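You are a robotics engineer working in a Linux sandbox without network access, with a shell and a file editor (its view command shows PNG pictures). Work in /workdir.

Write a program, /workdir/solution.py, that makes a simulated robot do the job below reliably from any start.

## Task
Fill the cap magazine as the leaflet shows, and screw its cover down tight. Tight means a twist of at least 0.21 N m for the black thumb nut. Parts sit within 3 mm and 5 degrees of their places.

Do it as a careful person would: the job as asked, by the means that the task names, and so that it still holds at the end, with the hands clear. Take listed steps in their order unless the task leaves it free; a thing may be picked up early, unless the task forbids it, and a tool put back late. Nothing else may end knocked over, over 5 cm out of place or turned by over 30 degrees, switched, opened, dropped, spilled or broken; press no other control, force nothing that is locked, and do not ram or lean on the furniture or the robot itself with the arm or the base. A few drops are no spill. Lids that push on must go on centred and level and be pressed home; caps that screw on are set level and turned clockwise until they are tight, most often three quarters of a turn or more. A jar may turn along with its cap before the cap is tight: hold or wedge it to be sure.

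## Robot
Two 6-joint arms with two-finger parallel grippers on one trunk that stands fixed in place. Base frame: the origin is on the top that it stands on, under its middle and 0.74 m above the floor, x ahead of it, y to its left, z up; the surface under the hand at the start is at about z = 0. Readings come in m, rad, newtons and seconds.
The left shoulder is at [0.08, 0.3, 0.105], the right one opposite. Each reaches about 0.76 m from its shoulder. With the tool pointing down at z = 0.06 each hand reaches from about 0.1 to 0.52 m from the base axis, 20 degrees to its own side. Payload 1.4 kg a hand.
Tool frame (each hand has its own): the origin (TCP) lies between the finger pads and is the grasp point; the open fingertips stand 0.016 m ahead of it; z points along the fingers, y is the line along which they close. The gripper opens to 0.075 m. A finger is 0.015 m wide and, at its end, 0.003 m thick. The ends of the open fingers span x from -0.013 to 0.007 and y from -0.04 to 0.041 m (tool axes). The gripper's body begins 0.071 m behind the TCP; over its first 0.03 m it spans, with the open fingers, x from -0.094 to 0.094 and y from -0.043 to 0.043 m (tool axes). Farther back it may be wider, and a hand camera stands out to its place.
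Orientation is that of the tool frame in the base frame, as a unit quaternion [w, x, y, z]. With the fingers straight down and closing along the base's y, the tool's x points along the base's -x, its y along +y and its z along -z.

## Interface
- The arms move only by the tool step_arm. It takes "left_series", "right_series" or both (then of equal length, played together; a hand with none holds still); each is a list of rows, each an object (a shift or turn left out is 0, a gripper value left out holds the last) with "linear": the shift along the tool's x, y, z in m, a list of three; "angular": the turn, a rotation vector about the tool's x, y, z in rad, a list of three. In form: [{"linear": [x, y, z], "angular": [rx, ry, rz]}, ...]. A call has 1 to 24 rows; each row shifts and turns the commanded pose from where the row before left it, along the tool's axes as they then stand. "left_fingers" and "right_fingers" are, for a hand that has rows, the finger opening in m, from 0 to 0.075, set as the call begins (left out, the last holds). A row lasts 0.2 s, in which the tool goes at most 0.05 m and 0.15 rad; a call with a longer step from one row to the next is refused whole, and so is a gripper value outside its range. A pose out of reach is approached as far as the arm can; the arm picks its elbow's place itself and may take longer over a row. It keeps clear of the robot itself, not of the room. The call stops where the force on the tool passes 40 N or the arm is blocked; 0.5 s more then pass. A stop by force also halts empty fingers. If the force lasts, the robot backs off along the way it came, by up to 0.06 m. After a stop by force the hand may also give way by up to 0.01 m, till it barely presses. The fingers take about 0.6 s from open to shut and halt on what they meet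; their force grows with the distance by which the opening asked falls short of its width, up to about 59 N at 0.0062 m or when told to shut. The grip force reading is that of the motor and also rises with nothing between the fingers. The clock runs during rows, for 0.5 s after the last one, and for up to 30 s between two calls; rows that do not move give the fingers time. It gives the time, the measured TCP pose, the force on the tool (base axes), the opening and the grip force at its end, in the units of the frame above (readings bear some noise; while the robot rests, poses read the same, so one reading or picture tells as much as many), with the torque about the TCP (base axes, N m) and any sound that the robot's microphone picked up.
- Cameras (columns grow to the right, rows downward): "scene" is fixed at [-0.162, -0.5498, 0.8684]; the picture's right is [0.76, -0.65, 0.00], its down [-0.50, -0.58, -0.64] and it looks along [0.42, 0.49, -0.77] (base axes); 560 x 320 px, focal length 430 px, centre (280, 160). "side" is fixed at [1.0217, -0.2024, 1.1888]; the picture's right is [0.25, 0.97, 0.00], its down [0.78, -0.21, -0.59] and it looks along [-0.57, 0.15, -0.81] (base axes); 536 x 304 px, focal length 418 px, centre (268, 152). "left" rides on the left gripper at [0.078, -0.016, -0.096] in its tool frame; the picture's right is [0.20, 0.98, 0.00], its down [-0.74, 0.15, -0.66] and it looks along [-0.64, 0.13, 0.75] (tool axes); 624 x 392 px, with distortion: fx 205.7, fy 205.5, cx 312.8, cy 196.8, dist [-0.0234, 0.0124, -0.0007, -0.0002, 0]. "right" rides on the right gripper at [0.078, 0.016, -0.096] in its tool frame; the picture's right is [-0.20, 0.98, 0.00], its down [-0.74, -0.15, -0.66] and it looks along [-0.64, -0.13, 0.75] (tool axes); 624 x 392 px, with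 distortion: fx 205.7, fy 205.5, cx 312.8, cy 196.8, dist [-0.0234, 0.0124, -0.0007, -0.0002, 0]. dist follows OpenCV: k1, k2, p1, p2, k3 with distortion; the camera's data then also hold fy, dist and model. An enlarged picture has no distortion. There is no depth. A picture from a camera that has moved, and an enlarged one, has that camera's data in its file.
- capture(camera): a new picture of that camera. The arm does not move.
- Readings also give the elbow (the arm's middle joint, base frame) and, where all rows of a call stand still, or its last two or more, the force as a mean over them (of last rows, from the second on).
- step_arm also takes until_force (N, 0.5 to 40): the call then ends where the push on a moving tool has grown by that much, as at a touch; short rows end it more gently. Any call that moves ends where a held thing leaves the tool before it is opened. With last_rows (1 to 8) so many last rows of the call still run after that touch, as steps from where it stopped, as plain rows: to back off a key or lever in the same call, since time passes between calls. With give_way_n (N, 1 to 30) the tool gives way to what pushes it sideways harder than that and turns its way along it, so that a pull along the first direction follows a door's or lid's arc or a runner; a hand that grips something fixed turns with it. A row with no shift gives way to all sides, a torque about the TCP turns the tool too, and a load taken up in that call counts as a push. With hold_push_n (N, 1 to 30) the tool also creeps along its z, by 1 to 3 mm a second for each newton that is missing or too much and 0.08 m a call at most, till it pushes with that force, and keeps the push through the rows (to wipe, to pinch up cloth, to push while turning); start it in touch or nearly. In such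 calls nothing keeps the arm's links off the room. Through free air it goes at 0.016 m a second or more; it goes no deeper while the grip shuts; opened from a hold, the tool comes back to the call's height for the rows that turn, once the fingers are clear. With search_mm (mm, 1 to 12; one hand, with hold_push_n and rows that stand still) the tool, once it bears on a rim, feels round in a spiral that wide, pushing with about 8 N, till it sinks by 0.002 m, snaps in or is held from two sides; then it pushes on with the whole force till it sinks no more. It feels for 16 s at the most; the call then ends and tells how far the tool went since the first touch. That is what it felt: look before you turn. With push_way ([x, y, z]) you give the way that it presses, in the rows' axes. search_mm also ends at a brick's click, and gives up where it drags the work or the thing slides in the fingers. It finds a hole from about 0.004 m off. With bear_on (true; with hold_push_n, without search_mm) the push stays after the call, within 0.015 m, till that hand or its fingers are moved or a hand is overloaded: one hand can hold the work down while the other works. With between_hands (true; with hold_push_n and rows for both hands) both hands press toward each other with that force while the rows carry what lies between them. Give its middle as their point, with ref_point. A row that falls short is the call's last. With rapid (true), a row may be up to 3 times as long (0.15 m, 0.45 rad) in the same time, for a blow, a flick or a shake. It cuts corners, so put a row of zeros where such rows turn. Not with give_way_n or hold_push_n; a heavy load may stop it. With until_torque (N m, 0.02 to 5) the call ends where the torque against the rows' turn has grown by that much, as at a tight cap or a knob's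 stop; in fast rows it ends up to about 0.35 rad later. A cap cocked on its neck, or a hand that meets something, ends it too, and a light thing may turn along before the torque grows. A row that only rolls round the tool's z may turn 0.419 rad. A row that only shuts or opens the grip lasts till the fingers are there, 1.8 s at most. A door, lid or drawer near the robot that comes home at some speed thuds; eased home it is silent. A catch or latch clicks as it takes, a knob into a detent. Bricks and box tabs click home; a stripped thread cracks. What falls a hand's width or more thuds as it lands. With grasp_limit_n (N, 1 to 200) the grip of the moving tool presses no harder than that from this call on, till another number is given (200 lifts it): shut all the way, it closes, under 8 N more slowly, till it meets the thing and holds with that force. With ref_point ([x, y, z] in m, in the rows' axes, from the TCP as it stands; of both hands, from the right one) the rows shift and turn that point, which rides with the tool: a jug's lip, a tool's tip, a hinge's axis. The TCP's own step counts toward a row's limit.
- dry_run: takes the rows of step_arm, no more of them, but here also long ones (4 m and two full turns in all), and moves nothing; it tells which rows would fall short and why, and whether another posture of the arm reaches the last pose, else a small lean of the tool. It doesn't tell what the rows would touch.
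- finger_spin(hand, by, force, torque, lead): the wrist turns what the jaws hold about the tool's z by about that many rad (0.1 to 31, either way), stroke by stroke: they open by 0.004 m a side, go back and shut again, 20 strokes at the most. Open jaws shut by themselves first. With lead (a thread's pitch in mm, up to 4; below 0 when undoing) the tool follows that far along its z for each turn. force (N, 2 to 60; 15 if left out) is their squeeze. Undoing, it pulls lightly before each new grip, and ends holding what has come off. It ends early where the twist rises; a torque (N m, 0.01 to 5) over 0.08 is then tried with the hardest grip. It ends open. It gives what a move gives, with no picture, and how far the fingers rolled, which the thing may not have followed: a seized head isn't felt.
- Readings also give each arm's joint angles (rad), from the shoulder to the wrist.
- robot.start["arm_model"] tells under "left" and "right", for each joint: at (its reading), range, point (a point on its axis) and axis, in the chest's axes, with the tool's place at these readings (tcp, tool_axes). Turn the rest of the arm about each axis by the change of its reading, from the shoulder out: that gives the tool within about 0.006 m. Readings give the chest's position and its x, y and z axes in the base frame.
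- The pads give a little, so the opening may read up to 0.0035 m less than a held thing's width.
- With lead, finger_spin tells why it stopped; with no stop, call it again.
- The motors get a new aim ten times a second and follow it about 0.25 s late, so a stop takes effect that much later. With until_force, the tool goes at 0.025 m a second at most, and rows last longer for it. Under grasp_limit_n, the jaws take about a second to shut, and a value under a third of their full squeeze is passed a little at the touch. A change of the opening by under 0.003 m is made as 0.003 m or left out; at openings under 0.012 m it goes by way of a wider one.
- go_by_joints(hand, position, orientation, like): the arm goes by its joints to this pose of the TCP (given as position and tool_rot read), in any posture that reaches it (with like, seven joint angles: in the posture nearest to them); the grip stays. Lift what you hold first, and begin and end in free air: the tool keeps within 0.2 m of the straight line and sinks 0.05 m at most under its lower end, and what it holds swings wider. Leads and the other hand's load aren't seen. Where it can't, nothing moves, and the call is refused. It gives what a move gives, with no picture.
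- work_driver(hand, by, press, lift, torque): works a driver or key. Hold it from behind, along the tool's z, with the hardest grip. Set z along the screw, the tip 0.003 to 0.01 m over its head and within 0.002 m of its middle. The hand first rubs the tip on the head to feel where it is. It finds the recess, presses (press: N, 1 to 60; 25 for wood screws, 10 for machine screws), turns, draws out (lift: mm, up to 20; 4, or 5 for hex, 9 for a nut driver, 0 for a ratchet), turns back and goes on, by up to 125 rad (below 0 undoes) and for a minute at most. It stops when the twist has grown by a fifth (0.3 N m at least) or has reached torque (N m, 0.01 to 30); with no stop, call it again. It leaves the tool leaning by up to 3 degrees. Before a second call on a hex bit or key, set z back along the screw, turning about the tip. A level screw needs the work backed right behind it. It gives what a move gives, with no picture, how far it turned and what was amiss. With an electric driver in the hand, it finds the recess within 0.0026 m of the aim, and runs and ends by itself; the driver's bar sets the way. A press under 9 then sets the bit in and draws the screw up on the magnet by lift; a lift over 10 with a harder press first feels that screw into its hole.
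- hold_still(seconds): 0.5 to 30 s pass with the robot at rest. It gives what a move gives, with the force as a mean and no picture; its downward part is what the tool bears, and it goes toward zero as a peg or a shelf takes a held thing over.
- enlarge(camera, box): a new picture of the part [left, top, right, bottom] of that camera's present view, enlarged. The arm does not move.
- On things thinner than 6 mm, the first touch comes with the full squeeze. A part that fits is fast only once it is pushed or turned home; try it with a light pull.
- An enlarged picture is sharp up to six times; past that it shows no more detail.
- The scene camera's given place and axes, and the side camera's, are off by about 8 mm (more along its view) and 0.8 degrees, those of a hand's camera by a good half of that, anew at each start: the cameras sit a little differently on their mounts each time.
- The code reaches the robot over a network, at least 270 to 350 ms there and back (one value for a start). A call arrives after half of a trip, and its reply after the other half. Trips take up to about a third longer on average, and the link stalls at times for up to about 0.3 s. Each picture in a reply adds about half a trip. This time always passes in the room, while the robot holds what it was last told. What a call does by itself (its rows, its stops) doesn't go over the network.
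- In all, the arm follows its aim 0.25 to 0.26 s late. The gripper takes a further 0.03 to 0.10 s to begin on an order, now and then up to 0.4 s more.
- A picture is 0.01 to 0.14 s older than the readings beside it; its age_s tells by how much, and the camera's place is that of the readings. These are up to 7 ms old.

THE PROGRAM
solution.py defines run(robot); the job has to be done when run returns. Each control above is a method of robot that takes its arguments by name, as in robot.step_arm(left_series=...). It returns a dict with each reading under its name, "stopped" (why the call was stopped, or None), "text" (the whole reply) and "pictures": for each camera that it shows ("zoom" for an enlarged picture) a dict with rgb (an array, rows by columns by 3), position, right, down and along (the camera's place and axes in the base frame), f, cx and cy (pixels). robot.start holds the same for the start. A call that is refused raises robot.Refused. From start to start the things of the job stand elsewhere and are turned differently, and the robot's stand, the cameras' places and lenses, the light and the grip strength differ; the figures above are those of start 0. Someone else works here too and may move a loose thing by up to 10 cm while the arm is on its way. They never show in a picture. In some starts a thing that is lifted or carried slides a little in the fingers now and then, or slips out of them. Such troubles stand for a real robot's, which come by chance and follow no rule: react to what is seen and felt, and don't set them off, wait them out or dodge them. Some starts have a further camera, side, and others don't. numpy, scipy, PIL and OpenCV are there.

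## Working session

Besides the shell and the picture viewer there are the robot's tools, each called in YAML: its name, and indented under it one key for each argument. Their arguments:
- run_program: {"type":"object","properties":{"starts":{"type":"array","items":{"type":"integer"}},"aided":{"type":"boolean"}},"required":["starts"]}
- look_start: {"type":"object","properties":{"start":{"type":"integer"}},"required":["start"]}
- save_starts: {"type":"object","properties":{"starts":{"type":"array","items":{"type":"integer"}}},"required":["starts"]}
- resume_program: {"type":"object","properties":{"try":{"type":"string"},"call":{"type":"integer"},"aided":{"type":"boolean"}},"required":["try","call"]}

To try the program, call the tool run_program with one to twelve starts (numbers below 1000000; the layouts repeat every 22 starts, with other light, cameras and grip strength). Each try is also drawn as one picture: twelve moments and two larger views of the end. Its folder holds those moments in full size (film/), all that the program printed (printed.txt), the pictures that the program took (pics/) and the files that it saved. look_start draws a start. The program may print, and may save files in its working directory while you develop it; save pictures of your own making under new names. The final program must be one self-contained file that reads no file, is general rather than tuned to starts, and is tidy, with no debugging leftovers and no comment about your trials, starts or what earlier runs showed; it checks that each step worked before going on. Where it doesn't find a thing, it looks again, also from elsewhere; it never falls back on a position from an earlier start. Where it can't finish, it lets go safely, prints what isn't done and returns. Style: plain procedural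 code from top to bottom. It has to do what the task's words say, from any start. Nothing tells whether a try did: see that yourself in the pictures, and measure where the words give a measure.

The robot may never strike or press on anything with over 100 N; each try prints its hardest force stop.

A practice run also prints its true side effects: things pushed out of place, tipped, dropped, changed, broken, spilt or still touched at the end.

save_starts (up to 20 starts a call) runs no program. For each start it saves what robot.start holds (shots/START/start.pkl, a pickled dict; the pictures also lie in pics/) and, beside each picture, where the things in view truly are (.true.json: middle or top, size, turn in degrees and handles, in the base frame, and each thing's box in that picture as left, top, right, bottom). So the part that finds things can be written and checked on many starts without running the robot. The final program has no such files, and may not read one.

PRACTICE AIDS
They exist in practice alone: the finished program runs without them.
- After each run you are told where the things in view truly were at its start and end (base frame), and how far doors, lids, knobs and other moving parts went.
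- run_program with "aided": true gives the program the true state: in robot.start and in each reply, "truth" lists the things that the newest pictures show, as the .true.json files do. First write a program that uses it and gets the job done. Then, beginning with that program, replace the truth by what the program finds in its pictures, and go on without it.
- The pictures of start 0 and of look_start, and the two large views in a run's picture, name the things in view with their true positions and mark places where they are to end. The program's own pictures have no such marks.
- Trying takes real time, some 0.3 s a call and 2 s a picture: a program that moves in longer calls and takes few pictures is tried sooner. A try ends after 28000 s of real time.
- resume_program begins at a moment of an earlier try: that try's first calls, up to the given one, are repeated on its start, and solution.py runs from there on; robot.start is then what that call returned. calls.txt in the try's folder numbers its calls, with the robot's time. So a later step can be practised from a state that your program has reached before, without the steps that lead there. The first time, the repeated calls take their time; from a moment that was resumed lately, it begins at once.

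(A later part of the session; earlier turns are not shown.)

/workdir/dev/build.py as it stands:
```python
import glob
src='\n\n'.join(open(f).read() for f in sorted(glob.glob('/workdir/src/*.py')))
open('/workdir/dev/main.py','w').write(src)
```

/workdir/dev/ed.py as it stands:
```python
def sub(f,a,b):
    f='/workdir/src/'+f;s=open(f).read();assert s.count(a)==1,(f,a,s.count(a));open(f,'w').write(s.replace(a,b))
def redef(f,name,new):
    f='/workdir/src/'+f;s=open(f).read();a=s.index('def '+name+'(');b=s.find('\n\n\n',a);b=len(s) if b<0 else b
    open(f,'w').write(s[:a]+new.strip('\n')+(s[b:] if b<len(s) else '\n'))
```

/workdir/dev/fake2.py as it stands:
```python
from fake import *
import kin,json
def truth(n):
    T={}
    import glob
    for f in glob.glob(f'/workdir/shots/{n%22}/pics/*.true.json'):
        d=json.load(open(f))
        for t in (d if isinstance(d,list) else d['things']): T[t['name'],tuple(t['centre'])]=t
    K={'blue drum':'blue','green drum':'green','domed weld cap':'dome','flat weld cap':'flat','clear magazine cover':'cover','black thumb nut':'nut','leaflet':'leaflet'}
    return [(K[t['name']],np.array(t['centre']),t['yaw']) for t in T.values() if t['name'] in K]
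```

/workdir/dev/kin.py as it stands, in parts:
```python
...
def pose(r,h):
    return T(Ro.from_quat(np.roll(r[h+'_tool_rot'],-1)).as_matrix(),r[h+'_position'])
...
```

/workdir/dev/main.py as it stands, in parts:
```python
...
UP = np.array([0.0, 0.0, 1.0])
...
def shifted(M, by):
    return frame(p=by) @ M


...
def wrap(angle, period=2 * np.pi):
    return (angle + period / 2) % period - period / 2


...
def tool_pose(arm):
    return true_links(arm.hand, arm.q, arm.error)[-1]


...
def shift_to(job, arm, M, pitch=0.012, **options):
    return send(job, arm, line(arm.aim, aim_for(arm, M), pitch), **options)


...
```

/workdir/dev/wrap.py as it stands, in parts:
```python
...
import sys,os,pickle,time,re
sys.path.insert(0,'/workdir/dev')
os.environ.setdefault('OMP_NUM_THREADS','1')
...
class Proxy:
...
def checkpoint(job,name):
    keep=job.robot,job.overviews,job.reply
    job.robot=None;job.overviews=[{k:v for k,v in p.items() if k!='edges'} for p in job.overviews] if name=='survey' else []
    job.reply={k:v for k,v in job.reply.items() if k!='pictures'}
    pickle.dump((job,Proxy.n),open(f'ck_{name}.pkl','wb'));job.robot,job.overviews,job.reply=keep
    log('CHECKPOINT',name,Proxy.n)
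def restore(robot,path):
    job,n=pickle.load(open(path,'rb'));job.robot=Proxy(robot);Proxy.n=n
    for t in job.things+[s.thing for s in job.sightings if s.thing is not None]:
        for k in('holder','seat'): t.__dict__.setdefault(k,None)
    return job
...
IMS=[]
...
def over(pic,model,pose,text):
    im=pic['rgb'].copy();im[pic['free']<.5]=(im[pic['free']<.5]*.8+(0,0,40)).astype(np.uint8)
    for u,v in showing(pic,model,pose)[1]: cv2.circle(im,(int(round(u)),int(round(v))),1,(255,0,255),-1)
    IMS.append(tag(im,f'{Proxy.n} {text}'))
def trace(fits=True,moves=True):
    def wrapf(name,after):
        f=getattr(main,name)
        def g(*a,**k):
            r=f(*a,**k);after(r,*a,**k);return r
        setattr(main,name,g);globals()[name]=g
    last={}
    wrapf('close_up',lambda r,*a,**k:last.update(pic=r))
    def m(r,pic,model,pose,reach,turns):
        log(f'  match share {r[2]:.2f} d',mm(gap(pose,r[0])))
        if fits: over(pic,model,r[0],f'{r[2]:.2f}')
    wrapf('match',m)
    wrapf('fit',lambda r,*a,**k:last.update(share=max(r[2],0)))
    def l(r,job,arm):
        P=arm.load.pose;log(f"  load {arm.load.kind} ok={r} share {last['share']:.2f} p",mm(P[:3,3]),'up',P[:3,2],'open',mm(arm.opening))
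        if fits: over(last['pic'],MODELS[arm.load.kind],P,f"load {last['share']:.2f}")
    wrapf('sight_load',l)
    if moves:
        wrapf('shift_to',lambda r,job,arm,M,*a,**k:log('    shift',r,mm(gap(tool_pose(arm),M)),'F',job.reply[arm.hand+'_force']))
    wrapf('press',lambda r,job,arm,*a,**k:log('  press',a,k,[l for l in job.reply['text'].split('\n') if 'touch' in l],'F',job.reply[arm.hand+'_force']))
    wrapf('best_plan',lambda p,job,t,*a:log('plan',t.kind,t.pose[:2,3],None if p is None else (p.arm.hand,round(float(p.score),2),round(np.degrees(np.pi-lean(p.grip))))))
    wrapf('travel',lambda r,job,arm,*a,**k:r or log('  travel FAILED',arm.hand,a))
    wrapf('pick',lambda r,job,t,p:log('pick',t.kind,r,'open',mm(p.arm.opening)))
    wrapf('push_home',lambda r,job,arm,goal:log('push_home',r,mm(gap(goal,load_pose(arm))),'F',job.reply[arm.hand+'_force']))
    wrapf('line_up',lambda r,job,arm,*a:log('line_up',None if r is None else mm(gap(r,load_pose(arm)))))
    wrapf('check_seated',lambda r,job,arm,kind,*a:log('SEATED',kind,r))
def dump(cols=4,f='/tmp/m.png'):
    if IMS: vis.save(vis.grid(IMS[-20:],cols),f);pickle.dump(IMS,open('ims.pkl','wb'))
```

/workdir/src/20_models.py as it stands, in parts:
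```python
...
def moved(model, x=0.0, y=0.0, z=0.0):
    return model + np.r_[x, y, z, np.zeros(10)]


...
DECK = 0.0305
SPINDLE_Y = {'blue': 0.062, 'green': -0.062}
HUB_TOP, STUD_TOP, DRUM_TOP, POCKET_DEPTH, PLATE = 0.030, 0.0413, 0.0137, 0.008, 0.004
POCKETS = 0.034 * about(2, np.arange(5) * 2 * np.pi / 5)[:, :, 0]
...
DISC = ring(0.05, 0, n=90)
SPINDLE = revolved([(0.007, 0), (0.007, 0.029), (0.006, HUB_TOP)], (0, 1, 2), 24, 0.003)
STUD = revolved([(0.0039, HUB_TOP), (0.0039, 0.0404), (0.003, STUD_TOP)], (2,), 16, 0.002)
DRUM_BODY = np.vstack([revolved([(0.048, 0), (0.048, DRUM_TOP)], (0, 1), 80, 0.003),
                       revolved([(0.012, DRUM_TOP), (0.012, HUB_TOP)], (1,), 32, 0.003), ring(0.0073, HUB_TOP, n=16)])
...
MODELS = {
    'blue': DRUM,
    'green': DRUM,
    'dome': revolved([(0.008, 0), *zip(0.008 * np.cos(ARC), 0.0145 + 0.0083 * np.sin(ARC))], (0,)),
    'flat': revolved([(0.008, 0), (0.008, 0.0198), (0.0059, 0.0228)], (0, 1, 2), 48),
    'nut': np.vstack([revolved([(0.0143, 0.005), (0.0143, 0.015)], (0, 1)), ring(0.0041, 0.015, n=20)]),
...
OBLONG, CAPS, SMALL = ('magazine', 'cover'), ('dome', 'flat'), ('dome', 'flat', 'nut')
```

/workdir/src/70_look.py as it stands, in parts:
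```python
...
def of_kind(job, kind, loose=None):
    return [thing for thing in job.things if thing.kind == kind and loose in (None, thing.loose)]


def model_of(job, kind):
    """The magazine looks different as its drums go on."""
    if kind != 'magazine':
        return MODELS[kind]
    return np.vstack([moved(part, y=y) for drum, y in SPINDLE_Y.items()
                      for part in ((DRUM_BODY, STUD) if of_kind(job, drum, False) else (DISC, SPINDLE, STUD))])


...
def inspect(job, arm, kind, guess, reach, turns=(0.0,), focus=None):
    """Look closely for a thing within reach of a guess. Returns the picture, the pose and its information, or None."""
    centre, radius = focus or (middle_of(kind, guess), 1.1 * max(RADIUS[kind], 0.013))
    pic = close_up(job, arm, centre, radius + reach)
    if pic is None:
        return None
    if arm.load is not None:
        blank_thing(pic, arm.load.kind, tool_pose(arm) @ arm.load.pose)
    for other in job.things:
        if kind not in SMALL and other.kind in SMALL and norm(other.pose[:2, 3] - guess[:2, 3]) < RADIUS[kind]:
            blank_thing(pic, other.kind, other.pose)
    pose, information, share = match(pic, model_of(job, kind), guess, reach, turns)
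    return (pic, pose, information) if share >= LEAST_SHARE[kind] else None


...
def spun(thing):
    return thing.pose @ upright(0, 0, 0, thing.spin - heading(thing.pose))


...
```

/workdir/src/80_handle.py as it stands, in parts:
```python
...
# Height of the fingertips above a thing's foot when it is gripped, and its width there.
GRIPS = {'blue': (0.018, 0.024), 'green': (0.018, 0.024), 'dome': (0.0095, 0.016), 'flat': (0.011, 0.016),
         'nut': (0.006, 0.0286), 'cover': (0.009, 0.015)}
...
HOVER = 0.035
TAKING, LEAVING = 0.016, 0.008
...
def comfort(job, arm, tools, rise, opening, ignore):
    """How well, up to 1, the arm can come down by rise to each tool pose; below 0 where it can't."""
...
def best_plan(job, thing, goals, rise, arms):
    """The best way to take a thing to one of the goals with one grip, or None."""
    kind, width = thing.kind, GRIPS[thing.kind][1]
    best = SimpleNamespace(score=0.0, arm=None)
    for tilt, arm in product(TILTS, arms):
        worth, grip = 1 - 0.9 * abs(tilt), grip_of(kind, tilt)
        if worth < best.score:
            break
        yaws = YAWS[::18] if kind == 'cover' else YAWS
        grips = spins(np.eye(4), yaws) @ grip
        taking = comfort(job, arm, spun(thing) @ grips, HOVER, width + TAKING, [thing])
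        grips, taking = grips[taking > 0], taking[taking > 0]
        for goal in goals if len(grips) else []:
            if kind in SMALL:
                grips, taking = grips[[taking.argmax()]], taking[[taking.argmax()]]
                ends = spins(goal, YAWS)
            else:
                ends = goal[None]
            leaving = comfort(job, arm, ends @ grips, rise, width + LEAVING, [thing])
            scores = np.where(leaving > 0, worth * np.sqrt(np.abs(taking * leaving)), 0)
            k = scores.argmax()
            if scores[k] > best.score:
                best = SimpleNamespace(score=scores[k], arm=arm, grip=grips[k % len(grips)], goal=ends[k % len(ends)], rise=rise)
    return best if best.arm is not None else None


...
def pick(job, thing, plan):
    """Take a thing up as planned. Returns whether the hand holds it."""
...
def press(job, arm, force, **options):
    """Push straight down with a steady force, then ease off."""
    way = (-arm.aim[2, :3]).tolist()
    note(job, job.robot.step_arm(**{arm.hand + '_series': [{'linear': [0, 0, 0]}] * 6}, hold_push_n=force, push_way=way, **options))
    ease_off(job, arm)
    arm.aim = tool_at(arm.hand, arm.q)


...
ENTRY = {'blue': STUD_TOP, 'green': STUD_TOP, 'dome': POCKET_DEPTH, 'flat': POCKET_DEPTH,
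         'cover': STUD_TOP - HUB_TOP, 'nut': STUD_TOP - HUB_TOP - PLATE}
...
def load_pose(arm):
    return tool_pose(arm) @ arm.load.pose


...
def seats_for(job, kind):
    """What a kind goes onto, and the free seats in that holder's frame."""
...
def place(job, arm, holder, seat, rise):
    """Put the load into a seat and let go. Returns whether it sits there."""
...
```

View /tmp/m.png

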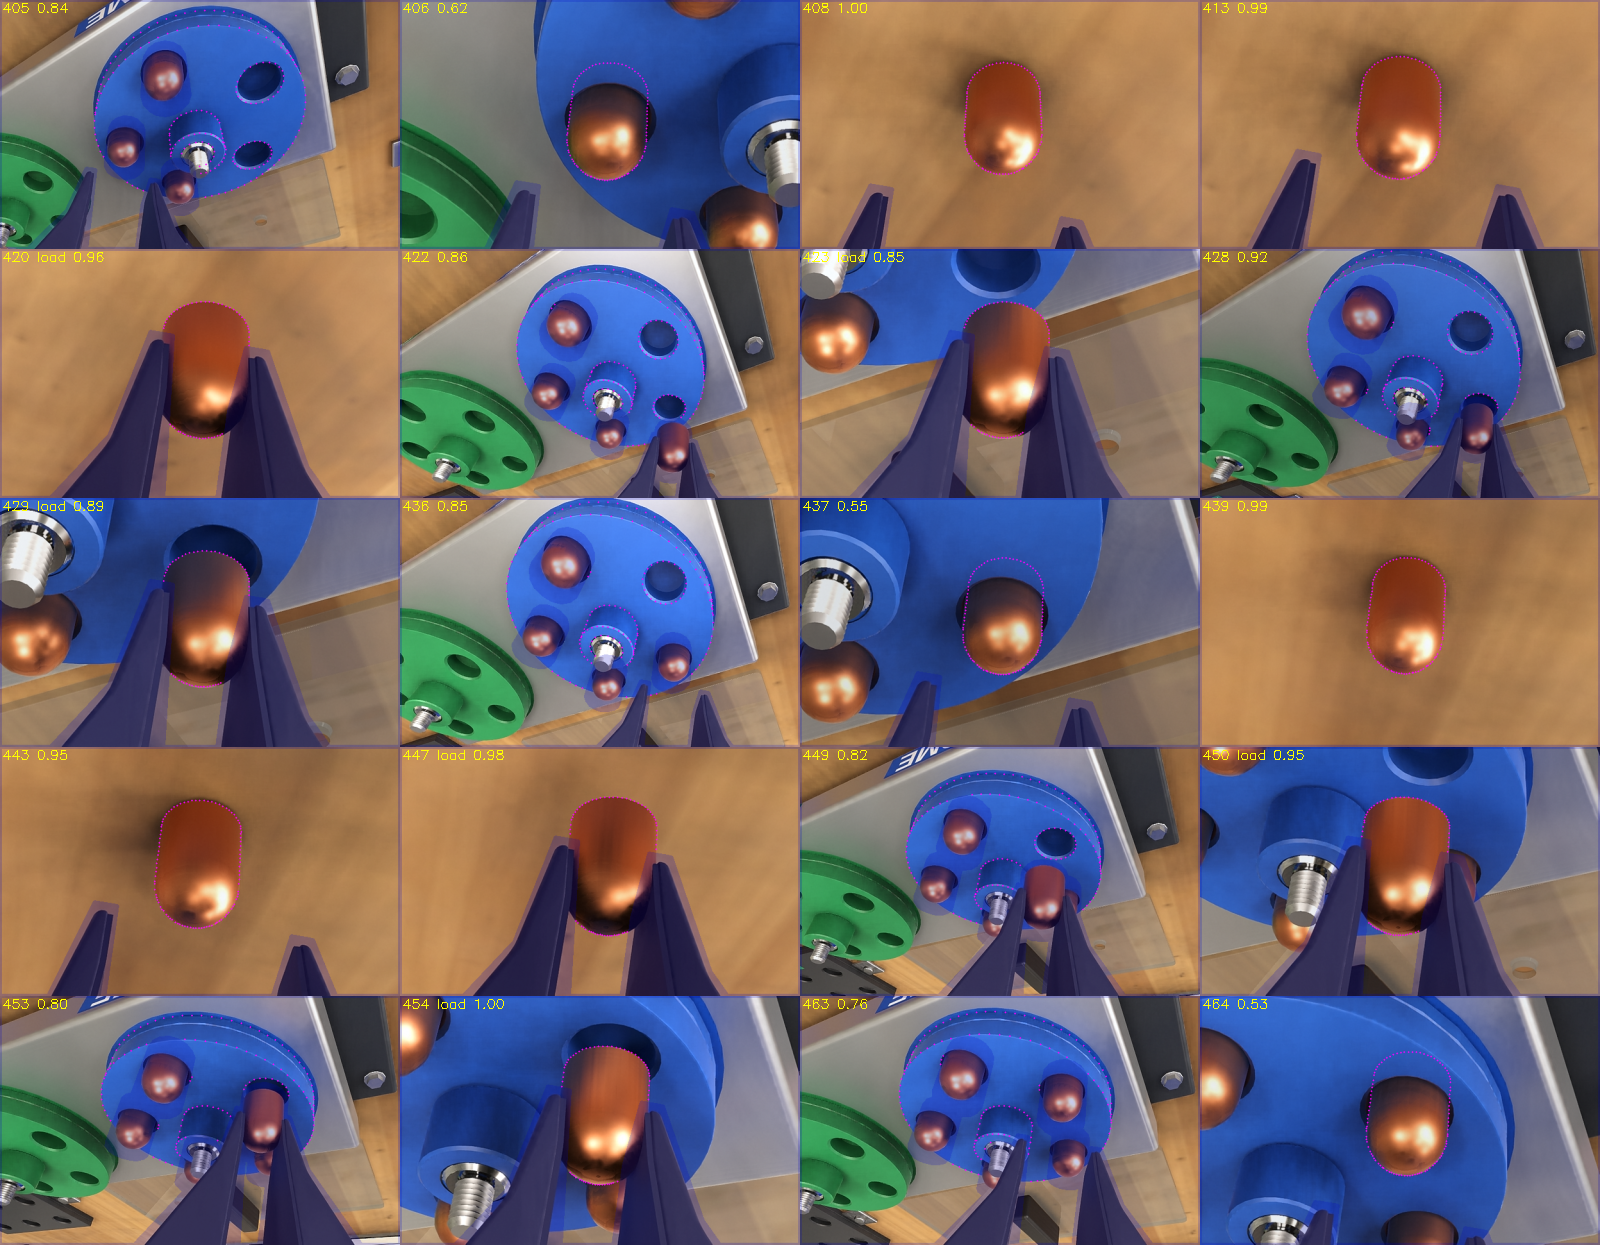

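```bash
cd /workdir && cat > /tmp/e.py <<'EOF'
import sys;sys.path.insert(0,'/workdir/dev')
from ed import *
sub('20_models.py',"0.0137, 0.008, 0.004","0.0137, 0.009, 0.004")
redef('70_look.py','model_of','''
def model_of(job, kind, pose):
    """The magazine looks different as its drums go on, and a pocket hides the foot of a cap."""
    if kind == 'magazine':
        return np.vstack([moved(part, y=y) for drum, y in SPINDLE_Y.items()
                          for part in ((DRUM_BODY, STUD) if of_kind(job, drum, False) else (DISC, SPINDLE, STUD))])
    pocketed = kind in CAPS and abs(pose[2, 3] - (DECK + DRUM_TOP - POCKET_DEPTH)) < 0.003
    return MODELS[kind][MODELS[kind][:, 2] > POCKET_DEPTH] if pocketed else MODELS[kind]
''')
sub('70_look.py',"model_of(job, kind), guess","model_of(job, kind, guess), guess")
sub('80_handle.py',"leaving = comfort(job, arm, ends @ grips, rise, width + LEAVING, [thing])","leaving = comfort(job, arm, shifted(ends @ grips, 0.005 * UP), rise - 0.005, width + LEAVING, [thing])")
sub('80_handle.py',"'dome': (0.0095, 0.016), 'flat': (0.011, 0.016)","'dome': (0.01, 0.016), 'flat': (0.012, 0.016)")
EOF
python3 /tmp/e.py && python3 dev/build.py
cat > solution.py <<'EOF'
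import sys;sys.path.insert(0,'/workdir/dev')
import wrap;wrap.trace()
from wrap import *
def run(robot):
  job=restore(robot,f'/workdir/runs/014_start0/ck_5.pkl')
  try:
    for k,kind in list(enumerate(['blue','green']+['dome']*5+['flat']*5+['cover']))[6:]:
        t=of_kind(job,kind,True)[0];holder,seats=seats_for(job,kind)
        plan=best_plan(job,t,spun(holder)@seats,max(HOVER,ENTRY[kind]+.02),job.arms);seat=inv(spun(holder))@plan.goal
        if not pick(job,t,plan) or not place(job,plan.arm,holder,seat,plan.rise): print('failed',k);return
        checkpoint(job,f'{k}')
  finally: dump()
EOF
```

```text
(no output)
```

resume_program:
  try: "014_start0"
  call: 437

```text
start 0: the program ran to its end; ended at 851 s after 205 calls; force stops 0; side effects: cm flat is still touched; picture: runs/015_start0/film.png
truly, at the start (base frame, m): blue drum middle [0.191, 0.221, 0.015], turned 70.0 degrees; domed weld cap middle [0.518, 0.323, 0.011], turned 180.0 degrees; domed weld cap middle [0.525, 0.225, 0.011], turned -154.0 degrees; domed weld cap middle [0.198, 0.128, 0.011], turned 166.0 degrees; domed weld cap middle [0.361, 0.38, 0.011], turned -142.0 degrees; domed weld cap middle [0.528, 0.076, 0.011], turned -11.0 degrees; green drum middle [0.135, -0.068, 0.015], turned -99.0 degrees; flat weld cap middle [0.286, -0.199, 0.011], turned 97.0 degrees; flat weld cap middle [0.377, -0.412, 0.011], turned -137.0 degrees; flat weld cap middle [0.524, -0.354, 0.011], turned 76.0 degrees; flat weld cap middle [0.149, -0.183, 0.011], turned -4.0 degrees; clear magazine cover middle [0.443, 0.005, 0.013], turned -89.0 degrees; black thumb nut middle [0.237, -0.383, 0.008], turned 175.0 degrees; black thumb nut middle [0.291, -0.269, 0.008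], turned 102.0 degrees; leaflet middle [0.654, -0.025, 0.133], turned -90.0 degrees
truly, at the end (base frame, m): blue drum middle [0.3, 0.062, 0.045], turned 54.0 degrees; domed weld cap middle [0.289, 0.094, 0.046], turned 139.0 degrees; domed weld cap middle [0.327, 0.042, 0.046], turned 161.0 degrees; domed weld cap middle [0.289, 0.029, 0.046], turned 173.0 degrees; domed weld cap middle [0.327, 0.082, 0.046], turned 164.0 degrees; domed weld cap middle [0.265, 0.062, 0.046], turned -32.0 degrees; green drum middle [0.3, -0.062, 0.045], turned -161.0 degrees; flat weld cap middle [0.266, -0.062, 0.046], turned 91.0 degrees; flat weld cap middle [0.377, -0.412, 0.011], turned -137.0 degrees; flat weld cap middle [0.524, -0.354, 0.011], turned 76.0 degrees; flat weld cap middle [0.29, -0.094, 0.046], turned 28.0 degrees; flat weld cap middle [0.333, -0.036, 0.061], turned 18.0 degrees; clear magazine cover middle [0.443, 0.005, 0.013], turned -89.0 degrees; black thumb nut middle [0.237, -0.383, 0.008], turned 175.0 degrees; black thumb nut middle [0.291, -0.269, 0.008], turned 102.0 degrees; leaflet middle [0.654, -0.025, 0.133], turned -90.0 degrees
failed 9
```

```bash
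cd /workdir && cut -c1-200 runs/015_start0/out.txt | awk '/CHECKPOINT 8/{f=1} f' | head -75; grep -E 'push_home|press|SEATED|line_up' runs/015_start0/out.txt | head -12 | cut -c1-200
```

```text
[536 591] CHECKPOINT 8 536
[536 591] plan flat [ 0.162 -0.18 ] ('right', 0.73, 16)
[538 594]   match share 0.87 d [ 0.   0.2  0.2 -6.4 -1.3 -0.1]
[539 596]     shift True [ 1.2  1.4 -1.7  4.  -2.9  5.4] F [1.7, 1.6, 1.6]
[540 597]     shift True [ 0.3 -0.9 -0.1  1.2 -3.7  4.9] F [0.2, -0.2, 0.9]
[541 598]     shift True [ 0.2 -0.5  0.4 -4.1  0.3 -0.3] F [0.7, 2.5, 2.9]
[542 598]   match share 0.79 d [ 0.1  0.2 -0.1  1.8 -7.2 -3.8]
[543 600]     shift True [ 0.5 -0.5  0.   0.6  5.  -1.4] F [-0.1, -0.4, 1.8]
[545 603]     shift True [-0.3  1.3  2.8  4.4 -1.  -3. ] F [-2.1, -1.4, -2.7]
[546 603]   load flat ok=True share 0.79 p [ 4.8 -0.2 30.7] up [-0.229  0.021 -0.973] open 14.3
[546 603] pick flat True open 14.3
[548 607]   match share 0.84 d [-1.1  0.3 -0.6 -1.5  0.1  7. ]
[549 607]   load flat ok=True share 0.72 p [ 4.9 -0.1 30.6] up [-0.234  0.017 -0.972] open 14.3
[550 609]     shift True [-0.4  0.  -1.1 -0.5 -1.8  0.1] F [-0.5, 0.1, 0.9]
[551 609]   match share 0.82 d [-0.8  0.2 -0.5 -1.1  1.2  0.7]
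[552 609]   load flat ok=True share 0.72 p [ 5.1 -0.1 30.2] up [-0.233  0.016 -0.972] open 14.3
[553 612]     shift True [ 0.6  0.2  0.2 -2.1 -1.7  2.7] F [1.4, 0.6, -1.0]
[553 612] line_up [-0.6 -0.1 12.8  2.1  1.7 -2.7]
[554 613]     shift True [-0.5  1.6 -1.5 -0.2  1.4 -1.6] F [-0.3, 1.8, 1.0]
[555 614]     shift True [ 0.1 -0.6 -5.9 -2.1  2.6 -1.6] F [0.7, 1.4, 3.9]
[561 637]   press (8,) {'search_mm': 4} [] F [-4.6, -3.6, 2.3]
[562 638]     shift True [ 0.4 -0.4 -5.7 -0.5  0.2 -1.5] F [-2.8, -1.7, 7.0]
[566 658]   press (14,) {'search_mm': 4} [] F [-4.7, -4.6, 0.7]
[567 659]     shift True [ 0.8 -0.9 -5.5  1.5  0.6 -1.4] F [-1.8, -2.9, 8.1]
[572 680]   press (22,) {'search_mm': 4} [] F [-3.8, -4.8, 2.7]
[573 682]     shift True [-0.1 -0.1 -5.4  0.1 -0.1 -0. ] F [-3.0, -3.5, 7.5]
[573 682] push_home False [ -0.6   1.    1.4   7.2 -18.    0.5] F [-3.0, -3.5, 7.5]
[574 683]     shift True [-2.3 -2.1 16.6 12.  -6.7 -4.8] F [-5.7, -5.9, -2.6]
[576 685]   match share 0.78 d [ 0.3 -0.5 -0.5  2.7 -3.1 16.5]
[577 685]   load flat ok=True share 0.69 p [ 4.7 -0.2 30.2] up [-0.223  0.018 -0.975] open 14.3
[578 687]     shift True [  0.8  -0.3   1.2   5.9 -18.3   3.2] F [1.8, 0.9, 0.3]
[579 688]     shift True [ 0.9 -0.4  0.  -4.8 -0.1  1.6] F [2.3, 1.0, -0.2]
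[580 689]     shift True [ 0.1 -0.2  0.2 -0.9  3.4 -4.8] F [-5.4, -3.7, -3.2]
[581 689]   match share 0.84 d [ 0.5  0.  -0.3  1.7 -1.5  3.6]
[582 689]   load flat ok=True share 0.73 p [ 4.9 -0.1 29.8] up [-0.22   0.019 -0.975] open 14.3
[583 691]     shift True [-0.1 -0.2 -2.1 -4.   5.6  3.3] F [-2.1, -2.1, -0.9]
[584 692]     shift True [-0.6 -0.4 -0.2  0.7  2.1 -1.6] F [-1.2, -2.7, -1.7]
[584 692] line_up [ 0.6  0.4 13.2 -0.7 -2.1  1.6]
[585 694]     shift True [ 0.9  0.9 -1.9  0.  -2.5  0.2] F [0.5, 0.8, 1.7]
[586 695]     shift True [ 0.4 -0.1 -5.2  0.1 -0.8 -0.9] F [1.6, 1.3, 5.9]
[587 696]     shift True [ 0.   0.  -5.9 -1.8  1.9 -0. ] F [2.1, 3.5, 9.6]
[592 717]   press (8,) {'search_mm': 4} [] F [-5.2, -4.4, 2.8]
[593 718]     shift True [ 0.2 -0.3 -5.7  0.3 -0.3 -1. ] F [-3.6, -2.7, 7.3]
[598 740]   press (14,) {'search_mm': 4} [] F [-6.2, -6.9, 2.7]
[599 741]     shift True [ 0.  -0.1 -5.6 -0.3 -1.  -0. ] F [-3.5, -3.6, 8.4]
[604 762]   press (22,) {'search_mm': 4} [] F [-2.4, -3.0, 2.5]
[605 763]     shift True [ 0.  -0.1 -5.7 -0.1 -0.  -0.3] F [-0.1, -1.5, 9.0]
[605 763] push_home False [ -2.    0.8   1.7 -18.8   6.2  -2.8] F [-0.1, -1.5, 9.0]
[606 765]     shift True [-2.9 -3.1 20.8  4.5 -1.8 -0.6] F [-5.9, -5.1, -3.0]
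[608 766]   match share 0.76 d [ 0.   0.2 -0.2  4.9 -3.3  1.9]
[609 766]   load flat ok=True share 0.58 p [ 4.3 -0.1 30.2] up [-0.202  0.015 -0.979] open 14.3
[610 769]     shift True [ -0.5  -2.8  -2.6 -11.6  -0.1  -1.2] F [3.2, 2.6, 1.7]
[611 770]     shift True [ 0.1 -0.1  0.2 -6.2 -4.8  0.6] F [1.0, 2.2, 1.1]
[612 770]   match share 0.79 d [ 1.  -0.2 -0.3  0.7 -1.2  7.6]
[613 770]   load flat ok=True share 0.73 p [ 4.5 -0.1 29.7] up [-0.197  0.016 -0.98 ] open 14.3
[614 772]     shift True [ 1.3  1.1 -0.3 -3.6  0.6 -1.4] F [0.7, -1.0, -0.3]
[615 773]     shift True [ 0.3  0.5 -1.2 -1.2  5.   0.1] F [-1.4, -1.2, -0.5]
[616 774]     shift True [-1.  -0.9 -1.1  2.6  0.7 -0.1] F [-1.3, -1.6, -1.1]
[617 775]     shift True [-1.  -0.9 -1.   2.7  0.6 -0.1] F [-0.3, -0.9, 0.3]
[617 775] line_up [ 1.   0.8 14.  -2.7 -0.6  0.1]
[618 776]     shift True [ 1.8  1.5 -0.9  2.6 -5.4 -0.1] F [-0.3, 0.9, 0.3]
[619 778]     shift True [ 0.3 -0.  -5.4  0.4 -0.8 -0.5] F [2.4, 2.7, 6.6]
[620 779]     shift True [ 0.2  0.1 -6.2 -5.9  6.7 -0.5] F [3.6, 3.1, 9.0]
[626 801]   press (8,) {'search_mm': 4} [] F [-6.3, -5.8, 0.1]
[627 802]     shift True [-0.1  0.1 -5.7 -0.9 -1.2  0.8] F [-2.1, -0.8, 6.6]
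[632 823]   press (14,) {'search_mm': 4} [] F [-4.7, -5.3, 2.4]
[633 825]     shift True [ 0.1 -0.4 -6.2  2.1 -2.   1. ] F [2.0, 1.8, 10.0]
[640 848]   press (22,) {'search_mm': 4} [] F [-4.7, -4.3, 0.7]
[641 849]     shift True [ 0.3 -0.5 -5.9 -0.4  0.8 -1.6] F [0.3, 0.6, 9.3]
[641 849] push_home False [ -2.3   0.8   1.9 -24.3  11.3   1.4] F [0.3, 0.6, 9.3]
[642 851]     shift True [-4.1 -4.4 18.3  3.9 -1.9  4.1] F [-0.1, 1.0, -1.6]
[460 472] line_up [-0.  -0.8 13.2  1.6 -2.7 -4.1]
[462 475] push_home True [ 0.7 -1.  -0.6  0.  -3.2 -5.2] F [1.0, -0.6, 3.4]
[467 479] SEATED dome True
[486 505] line_up [ 0.7  0.4 12.1  0.3 -1.7 -2.6]
[488 507] push_home True [ 1.1  0.2 -0.6  2.9 -7.1 -4.7] F [0.8, 1.3, 4.4]
[493 511] SEATED flat True
[516 538] line_up [-0.1 -0.  12.3  0.3  3.6  7.9]
[523 562]   press (8,) {'search_mm': 4} [] F [-0.7, -1.4, 2.7]
[530 586]   press (14,) {'search_mm': 4} [] F [-1.2, -2.5, 1.2]
[531 587] push_home True [  0.1   0.3  -1.9  20.5 -28.   -1.5] F [1.5, 0.6, 5.7]
[536 591] SEATED flat True
[553 612] line_up [-0.6 -0.1 12.8  2.1  1.7 -2.7]
```

View /tmp/m.png

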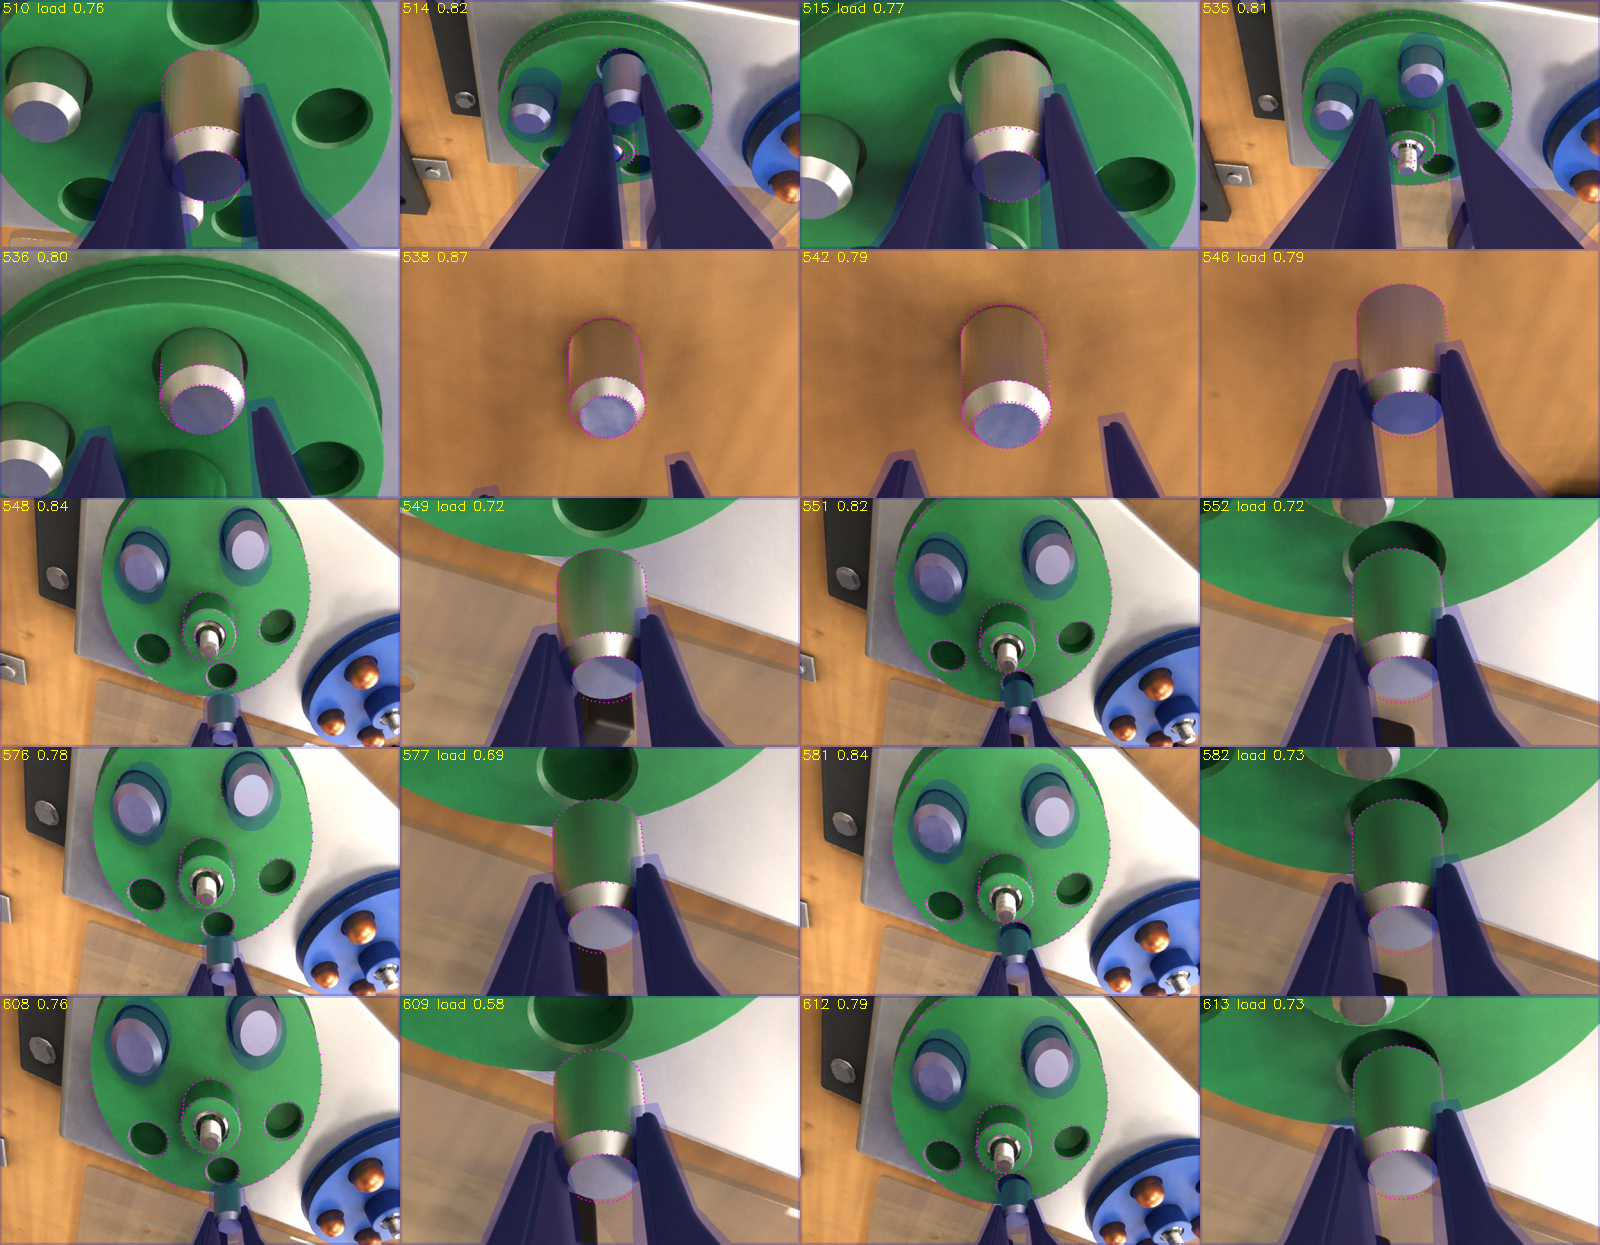

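```bash
cd /workdir && cat > /tmp/e.py <<'EOF'
import sys;sys.path.insert(0,'/workdir/dev')
from ed import *
redef('80_handle.py','push_home','''
def push_home(job, arm, goal):
    """Lower the load into its seat; where it bears on a rim, feel for the hole. Returns whether it went home."""
    forces, inside = [8, 14, 22], min(0.0035, ENTRY[arm.load.kind] / 2)
    for _ in range(16):
        before = load_pose(arm)[2, 3] - goal[2, 3]
        step = np.clip(before + 0.003, 0.005, 0.008)
        shift_to(job, arm, shifted(tool_pose(arm), -step * UP), 0.004)
        height = load_pose(arm)[2, 3] - goal[2, 3]
        blocked = before - height < 0.3 * step
        if height < (inside if blocked else -0.002):
            return True
        if blocked and not forces:
            break
        if blocked:
            press(job, arm, forces.pop(0), search_mm=4)
    return False
''')
EOF
python3 /tmp/e.py && python3 dev/build.py
python3 - <<'EOF'
s=open('/workdir/dev/wrap.py').read()
s=s.replace("IMS=[]\n","IMS=[];REC=[]\ndef rec(pic,**k): REC.append(dict(k,n=Proxy.n,pic={a:(b.astype(np.uint8) if a=='free' else b) for a,b in pic.items() if a!='edges'}));del REC[:-120]\n")
s=s.replace("        if fits: over(pic,model,r[0],f'{r[2]:.2f}')","        if fits: over(pic,model,r[0],f'{r[2]:.2f}');rec(pic,what='match',model=model if len(model)<0 else len(model),guess=pose,pose=r[0],share=r[2],kind=last.get('kind'),reach=reach,turns=turns)")
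s=s.replace("    def m(r,pic","    wrapf('model_of',lambda r,job,kind,pose:last.update(kind=kind))\n    def m(r,pic")
s=s.replace("    wrapf('fit',lambda r,*a,**k:last.update(share=max(r[2],0)))","    wrapf('fit',lambda r,*a,**k:last.update(share=max(r[2],0),prior=a[5] if len(a)>5 else None))")
s=s.replace("""f"load {last['share']:.2f}")""","""f"load {last['share']:.2f}");rec(last['pic'],what='load',kind=arm.load.kind,pose=P,guess=last['prior'],share=last['share'])""")
s=s.replace("pickle.dump(IMS,open('ims.pkl','wb'))","pickle.dump(IMS,open('ims.pkl','wb'));pickle.dump(REC,open('rec.pkl','wb'))")
s=s.replace("[l for l in job.reply['text'].split('\\n') if 'touch' in l],","")
open('/workdir/dev/wrap.py','w').write(s)
EOF
sed -i 's#runs/014_start0/ck_5#runs/015_start0/ck_8#; s#\[6:\]#[9:]#' solution.py
```

```text
(no output)
```

resume_program:
  try: "015_start0"
  call: 536

```text
start 0: the program ran to its end; ended at 808 s after 144 calls; force stops 0; side effects: none; picture: runs/016_start0/film.png
truly, at the start (base frame, m): blue drum middle [0.191, 0.221, 0.015], turned 70.0 degrees; domed weld cap middle [0.518, 0.323, 0.011], turned 180.0 degrees; domed weld cap middle [0.525, 0.225, 0.011], turned -154.0 degrees; domed weld cap middle [0.198, 0.128, 0.011], turned 166.0 degrees; domed weld cap middle [0.361, 0.38, 0.011], turned -142.0 degrees; domed weld cap middle [0.528, 0.076, 0.011], turned -11.0 degrees; green drum middle [0.135, -0.068, 0.015], turned -99.0 degrees; flat weld cap middle [0.286, -0.199, 0.011], turned 97.0 degrees; flat weld cap middle [0.377, -0.412, 0.011], turned -137.0 degrees; flat weld cap middle [0.524, -0.354, 0.011], turned 76.0 degrees; flat weld cap middle [0.149, -0.183, 0.011], turned -4.0 degrees;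 clear magazine cover middle [0.443, 0.005, 0.013], turned -89.0 degrees; black thumb nut middle [0.237, -0.383, 0.008], turned 175.0 degrees; black thumb nut middle [0.291, -0.269, 0.008], turned 102.0 degrees; leaflet middle [0.654, -0.025, 0.133], turned -90.0 degrees
truly, at the end (base frame, m): blue drum middle [0.3, 0.062, 0.045], turned 54.0 degrees; domed weld cap middle [0.289, 0.094, 0.046], turned 137.0 degrees; domed weld cap middle [0.327, 0.042, 0.046], turned 161.0 degrees; domed weld cap middle [0.289, 0.029, 0.046], turned 173.0 degrees; domed weld cap middle [0.327, 0.082, 0.046], turned 164.0 degrees; domed weld cap middle [0.265, 0.062, 0.046], turned -32.0 degrees; green drum middle [0.3, -0.062, 0.045], turned -164.0 degrees; flat weld cap middle [0.266, -0.06, 0.046], turned 88.0 degrees; flat weld cap middle [0.291, -0.029, 0.046], turned -53.0 degrees; flat weld cap middle [0.327, -0.083, 0.046], turned 80.0 degrees; flat weld cap middle [0.288, -0.093, 0.046], turned 26.0 degrees; flat weld cap middle [0.328, -0.042, 0.046], turned 19.0 degrees; clear magazine cover middle [0.3, 0.0, 0.074], turned -90.0 degrees; black thumb nut middle [0.237, -0.383, 0.008], turned 175.0 degrees; black thumb nut middle [0.291, -0.269, 0.008], turned 102.0 degrees; leaflet middle [0.654, -0.025, 0.133], turned -90.0 degrees
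```

```bash
cd /workdir && cut -c1-200 runs/016_start0/out.txt | awk '/CHECKPOINT 11/{f=1} f' | head -75; grep -E 'push_home|press|SEATED|line_up' runs/016_start0/out.txt | head -12 | cut -c1-200
```

```text
[642 759] CHECKPOINT 11 642
[642 759] plan cover [0.45  0.015] ('left', 0.55, 23)
[646 771]   match share 0.96 d [ 2.6 -1.3  0.   0.3 -3.2  4.1]
[647 773]     shift True [ 1.5  1.6 -0.7  0.4 -5.2 -0.8] F [5.2, -2.9, 1.9]
[648 774]     shift True [-1.4  1.1  0.5 -0.   5.9 -3. ] F [-0.2, 1.4, 0.3]
[649 775]     shift True [-0.5 -0.4  2.1 -1.7  0.7 -4.5] F [2.1, -1.6, 0.2]
[650 776]     shift True [ 0.6  0.3  1.2 -3.5 -1.8 -1.9] F [-3.4, 2.7, -1.8]
[651 776]   match share 0.91 d [ 0.  -0.1 -0.   2.  -0.2  3. ]
[652 778]     shift True [-0.7  1.9 -6.5  3.7  9.   4.4] F [5.4, -4.2, 2.5]
[653 779]     shift True [ 1.1  0.7 -0.2  1.5  2.4  2.9] F [1.0, -0.8, 1.3]
[654 780]     shift True [ 0.7  0.2  2.1 -1.8 -2.8 -0.7] F [-7.3, 7.1, -1.6]
[655 781]     shift True [-0.3 -0.9  2.1 -0.9 -3.6 -3.7] F [-0.6, 0.2, -1.4]
[657 784]     shift True [  1.7  -2.2   8.2 -15.6 -18.7   0.2] F [-3.5, 2.1, -3.4]
[658 784]   load cover ok=True share 0.78 p [ 2.7  0.  24.3] up [-0.318  0.009 -0.948] open 15.5
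[658 784] pick cover True open 15.5
[660 787]   match share 0.73 d [-0.6  0.2  0.2 -2.9  0.7 -1. ]
[661 787]   load cover ok=True share 0.72 p [ 4.5 -0.  24.7] up [-0.366  0.002 -0.93 ] open 15.5
[662 790]     shift True [  3.   -0.9   0.    4.6 -11.6  -0.5] F [5.2, -6.3, 1.1]
[663 790]     shift True [ 0.8 -1.2 -0.6 -3.4  1.8 -2. ] F [-5.0, 6.3, -5.2]
[664 792]     shift True [ 1.3 -0.6 -1.  -2.5  1.6  4.6] F [-0.5, 0.3, -2.0]
[665 793]     shift True [-0.6 -0.2 -0.8 -2.6  3.2  1.4] F [-4.0, 4.3, -4.4]
[666 793]   match share 0.59 d [ -1.2   1.    0.7  -6.8   2.3 -10.6]
[667 793]   load cover ok=True share 0.78 p [ 5.2  0.1 23.6] up [-0.374  0.001 -0.927] open 15.5
[668 795]     shift True [-0.   0.8 -1.5  0.7 -3.1  2.1] F [-0.7, 0.4, -1.3]
[669 796]     shift True [ 0.1  0.4  3.6  3.4 -0.8  1.7] F [0.8, -1.9, -0.8]
[670 797]     shift True [-0.  -0.1  0.5  0.2  0.3  1.3] F [-0.3, 0.5, -2.1]
[670 797] line_up [ 0.   0.1 14.8 -0.2 -0.3 -1.3]
[671 798]     shift True [ 0.1  0.7 -3.7  2.4  2.1  1.6] F [1.6, -2.2, 0.6]
[672 800]     shift True [ 0.7 -0.8 -0.7 -1.9 -1.6  0.3] F [-0.2, 0.8, -0.7]
[673 801]     shift True [ 0.1  0.4 -2.4  1.9  1.5 -1. ] F [0.1, -0.3, 0.5]
[674 802]     shift True [-0.2 -0.1 -4.8  0.1 -0.6 -0.9] F [-0.3, -1.8, 3.8]
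[674 802] push_home True [-0.6 -0.2 -0.9 -2.7 -1.7 -1.3] F [-0.3, -1.8, 3.8]
[678 807]     shift True [-0.5  1.4  4.   0.3  0.9  0.8] F [-1.2, 1.5, -0.3]
[679 807]   match share 0.55 d [-1.   0.3  1.  -9.3  1.8 -4.8]
[680 807]   match share 0.81 d [  0.    0.2   0.1  -0.6 -15.4   1.6]
[680 807] SEATED cover True
[680 807] CHECKPOINT 12 680
[558 617] line_up [ 0.8 -1.2 14.7  1.5 -0.5 -4. ]
[562 622] push_home True [ 1.7  0.6 -0.9  6.3 -5.6  0.2] F [2.1, 2.6, 7.4]
[568 627] SEATED flat True
[591 656] line_up [ 0.   0.2 12.4  0.6  1.4 -5.1]
[594 660] push_home True [ 1.2  0.6 -1.5  5.3 -3.3 -4.1] F [0.8, 2.7, 6.9]
[599 664] SEATED flat True
[620 690] line_up [ 0.1  0.4 13.8 -4.1 -1.8  0.3]
[628 716]   press (8,) {'search_mm': 4} F [0.5, -2.8, 1.8]
[634 738]   press (14,) {'search_mm': 4} F [-1.7, -2.2, 1.2]
[636 754]   press (22,) {'search_mm': 4} F [0.2, -1.3, 0.6]
[637 755] push_home True [   3.3   -1.1    1.9   64.1 -122.8  -16.1] F [0.4, 0.0, 4.7]
[642 759] SEATED flat True
```

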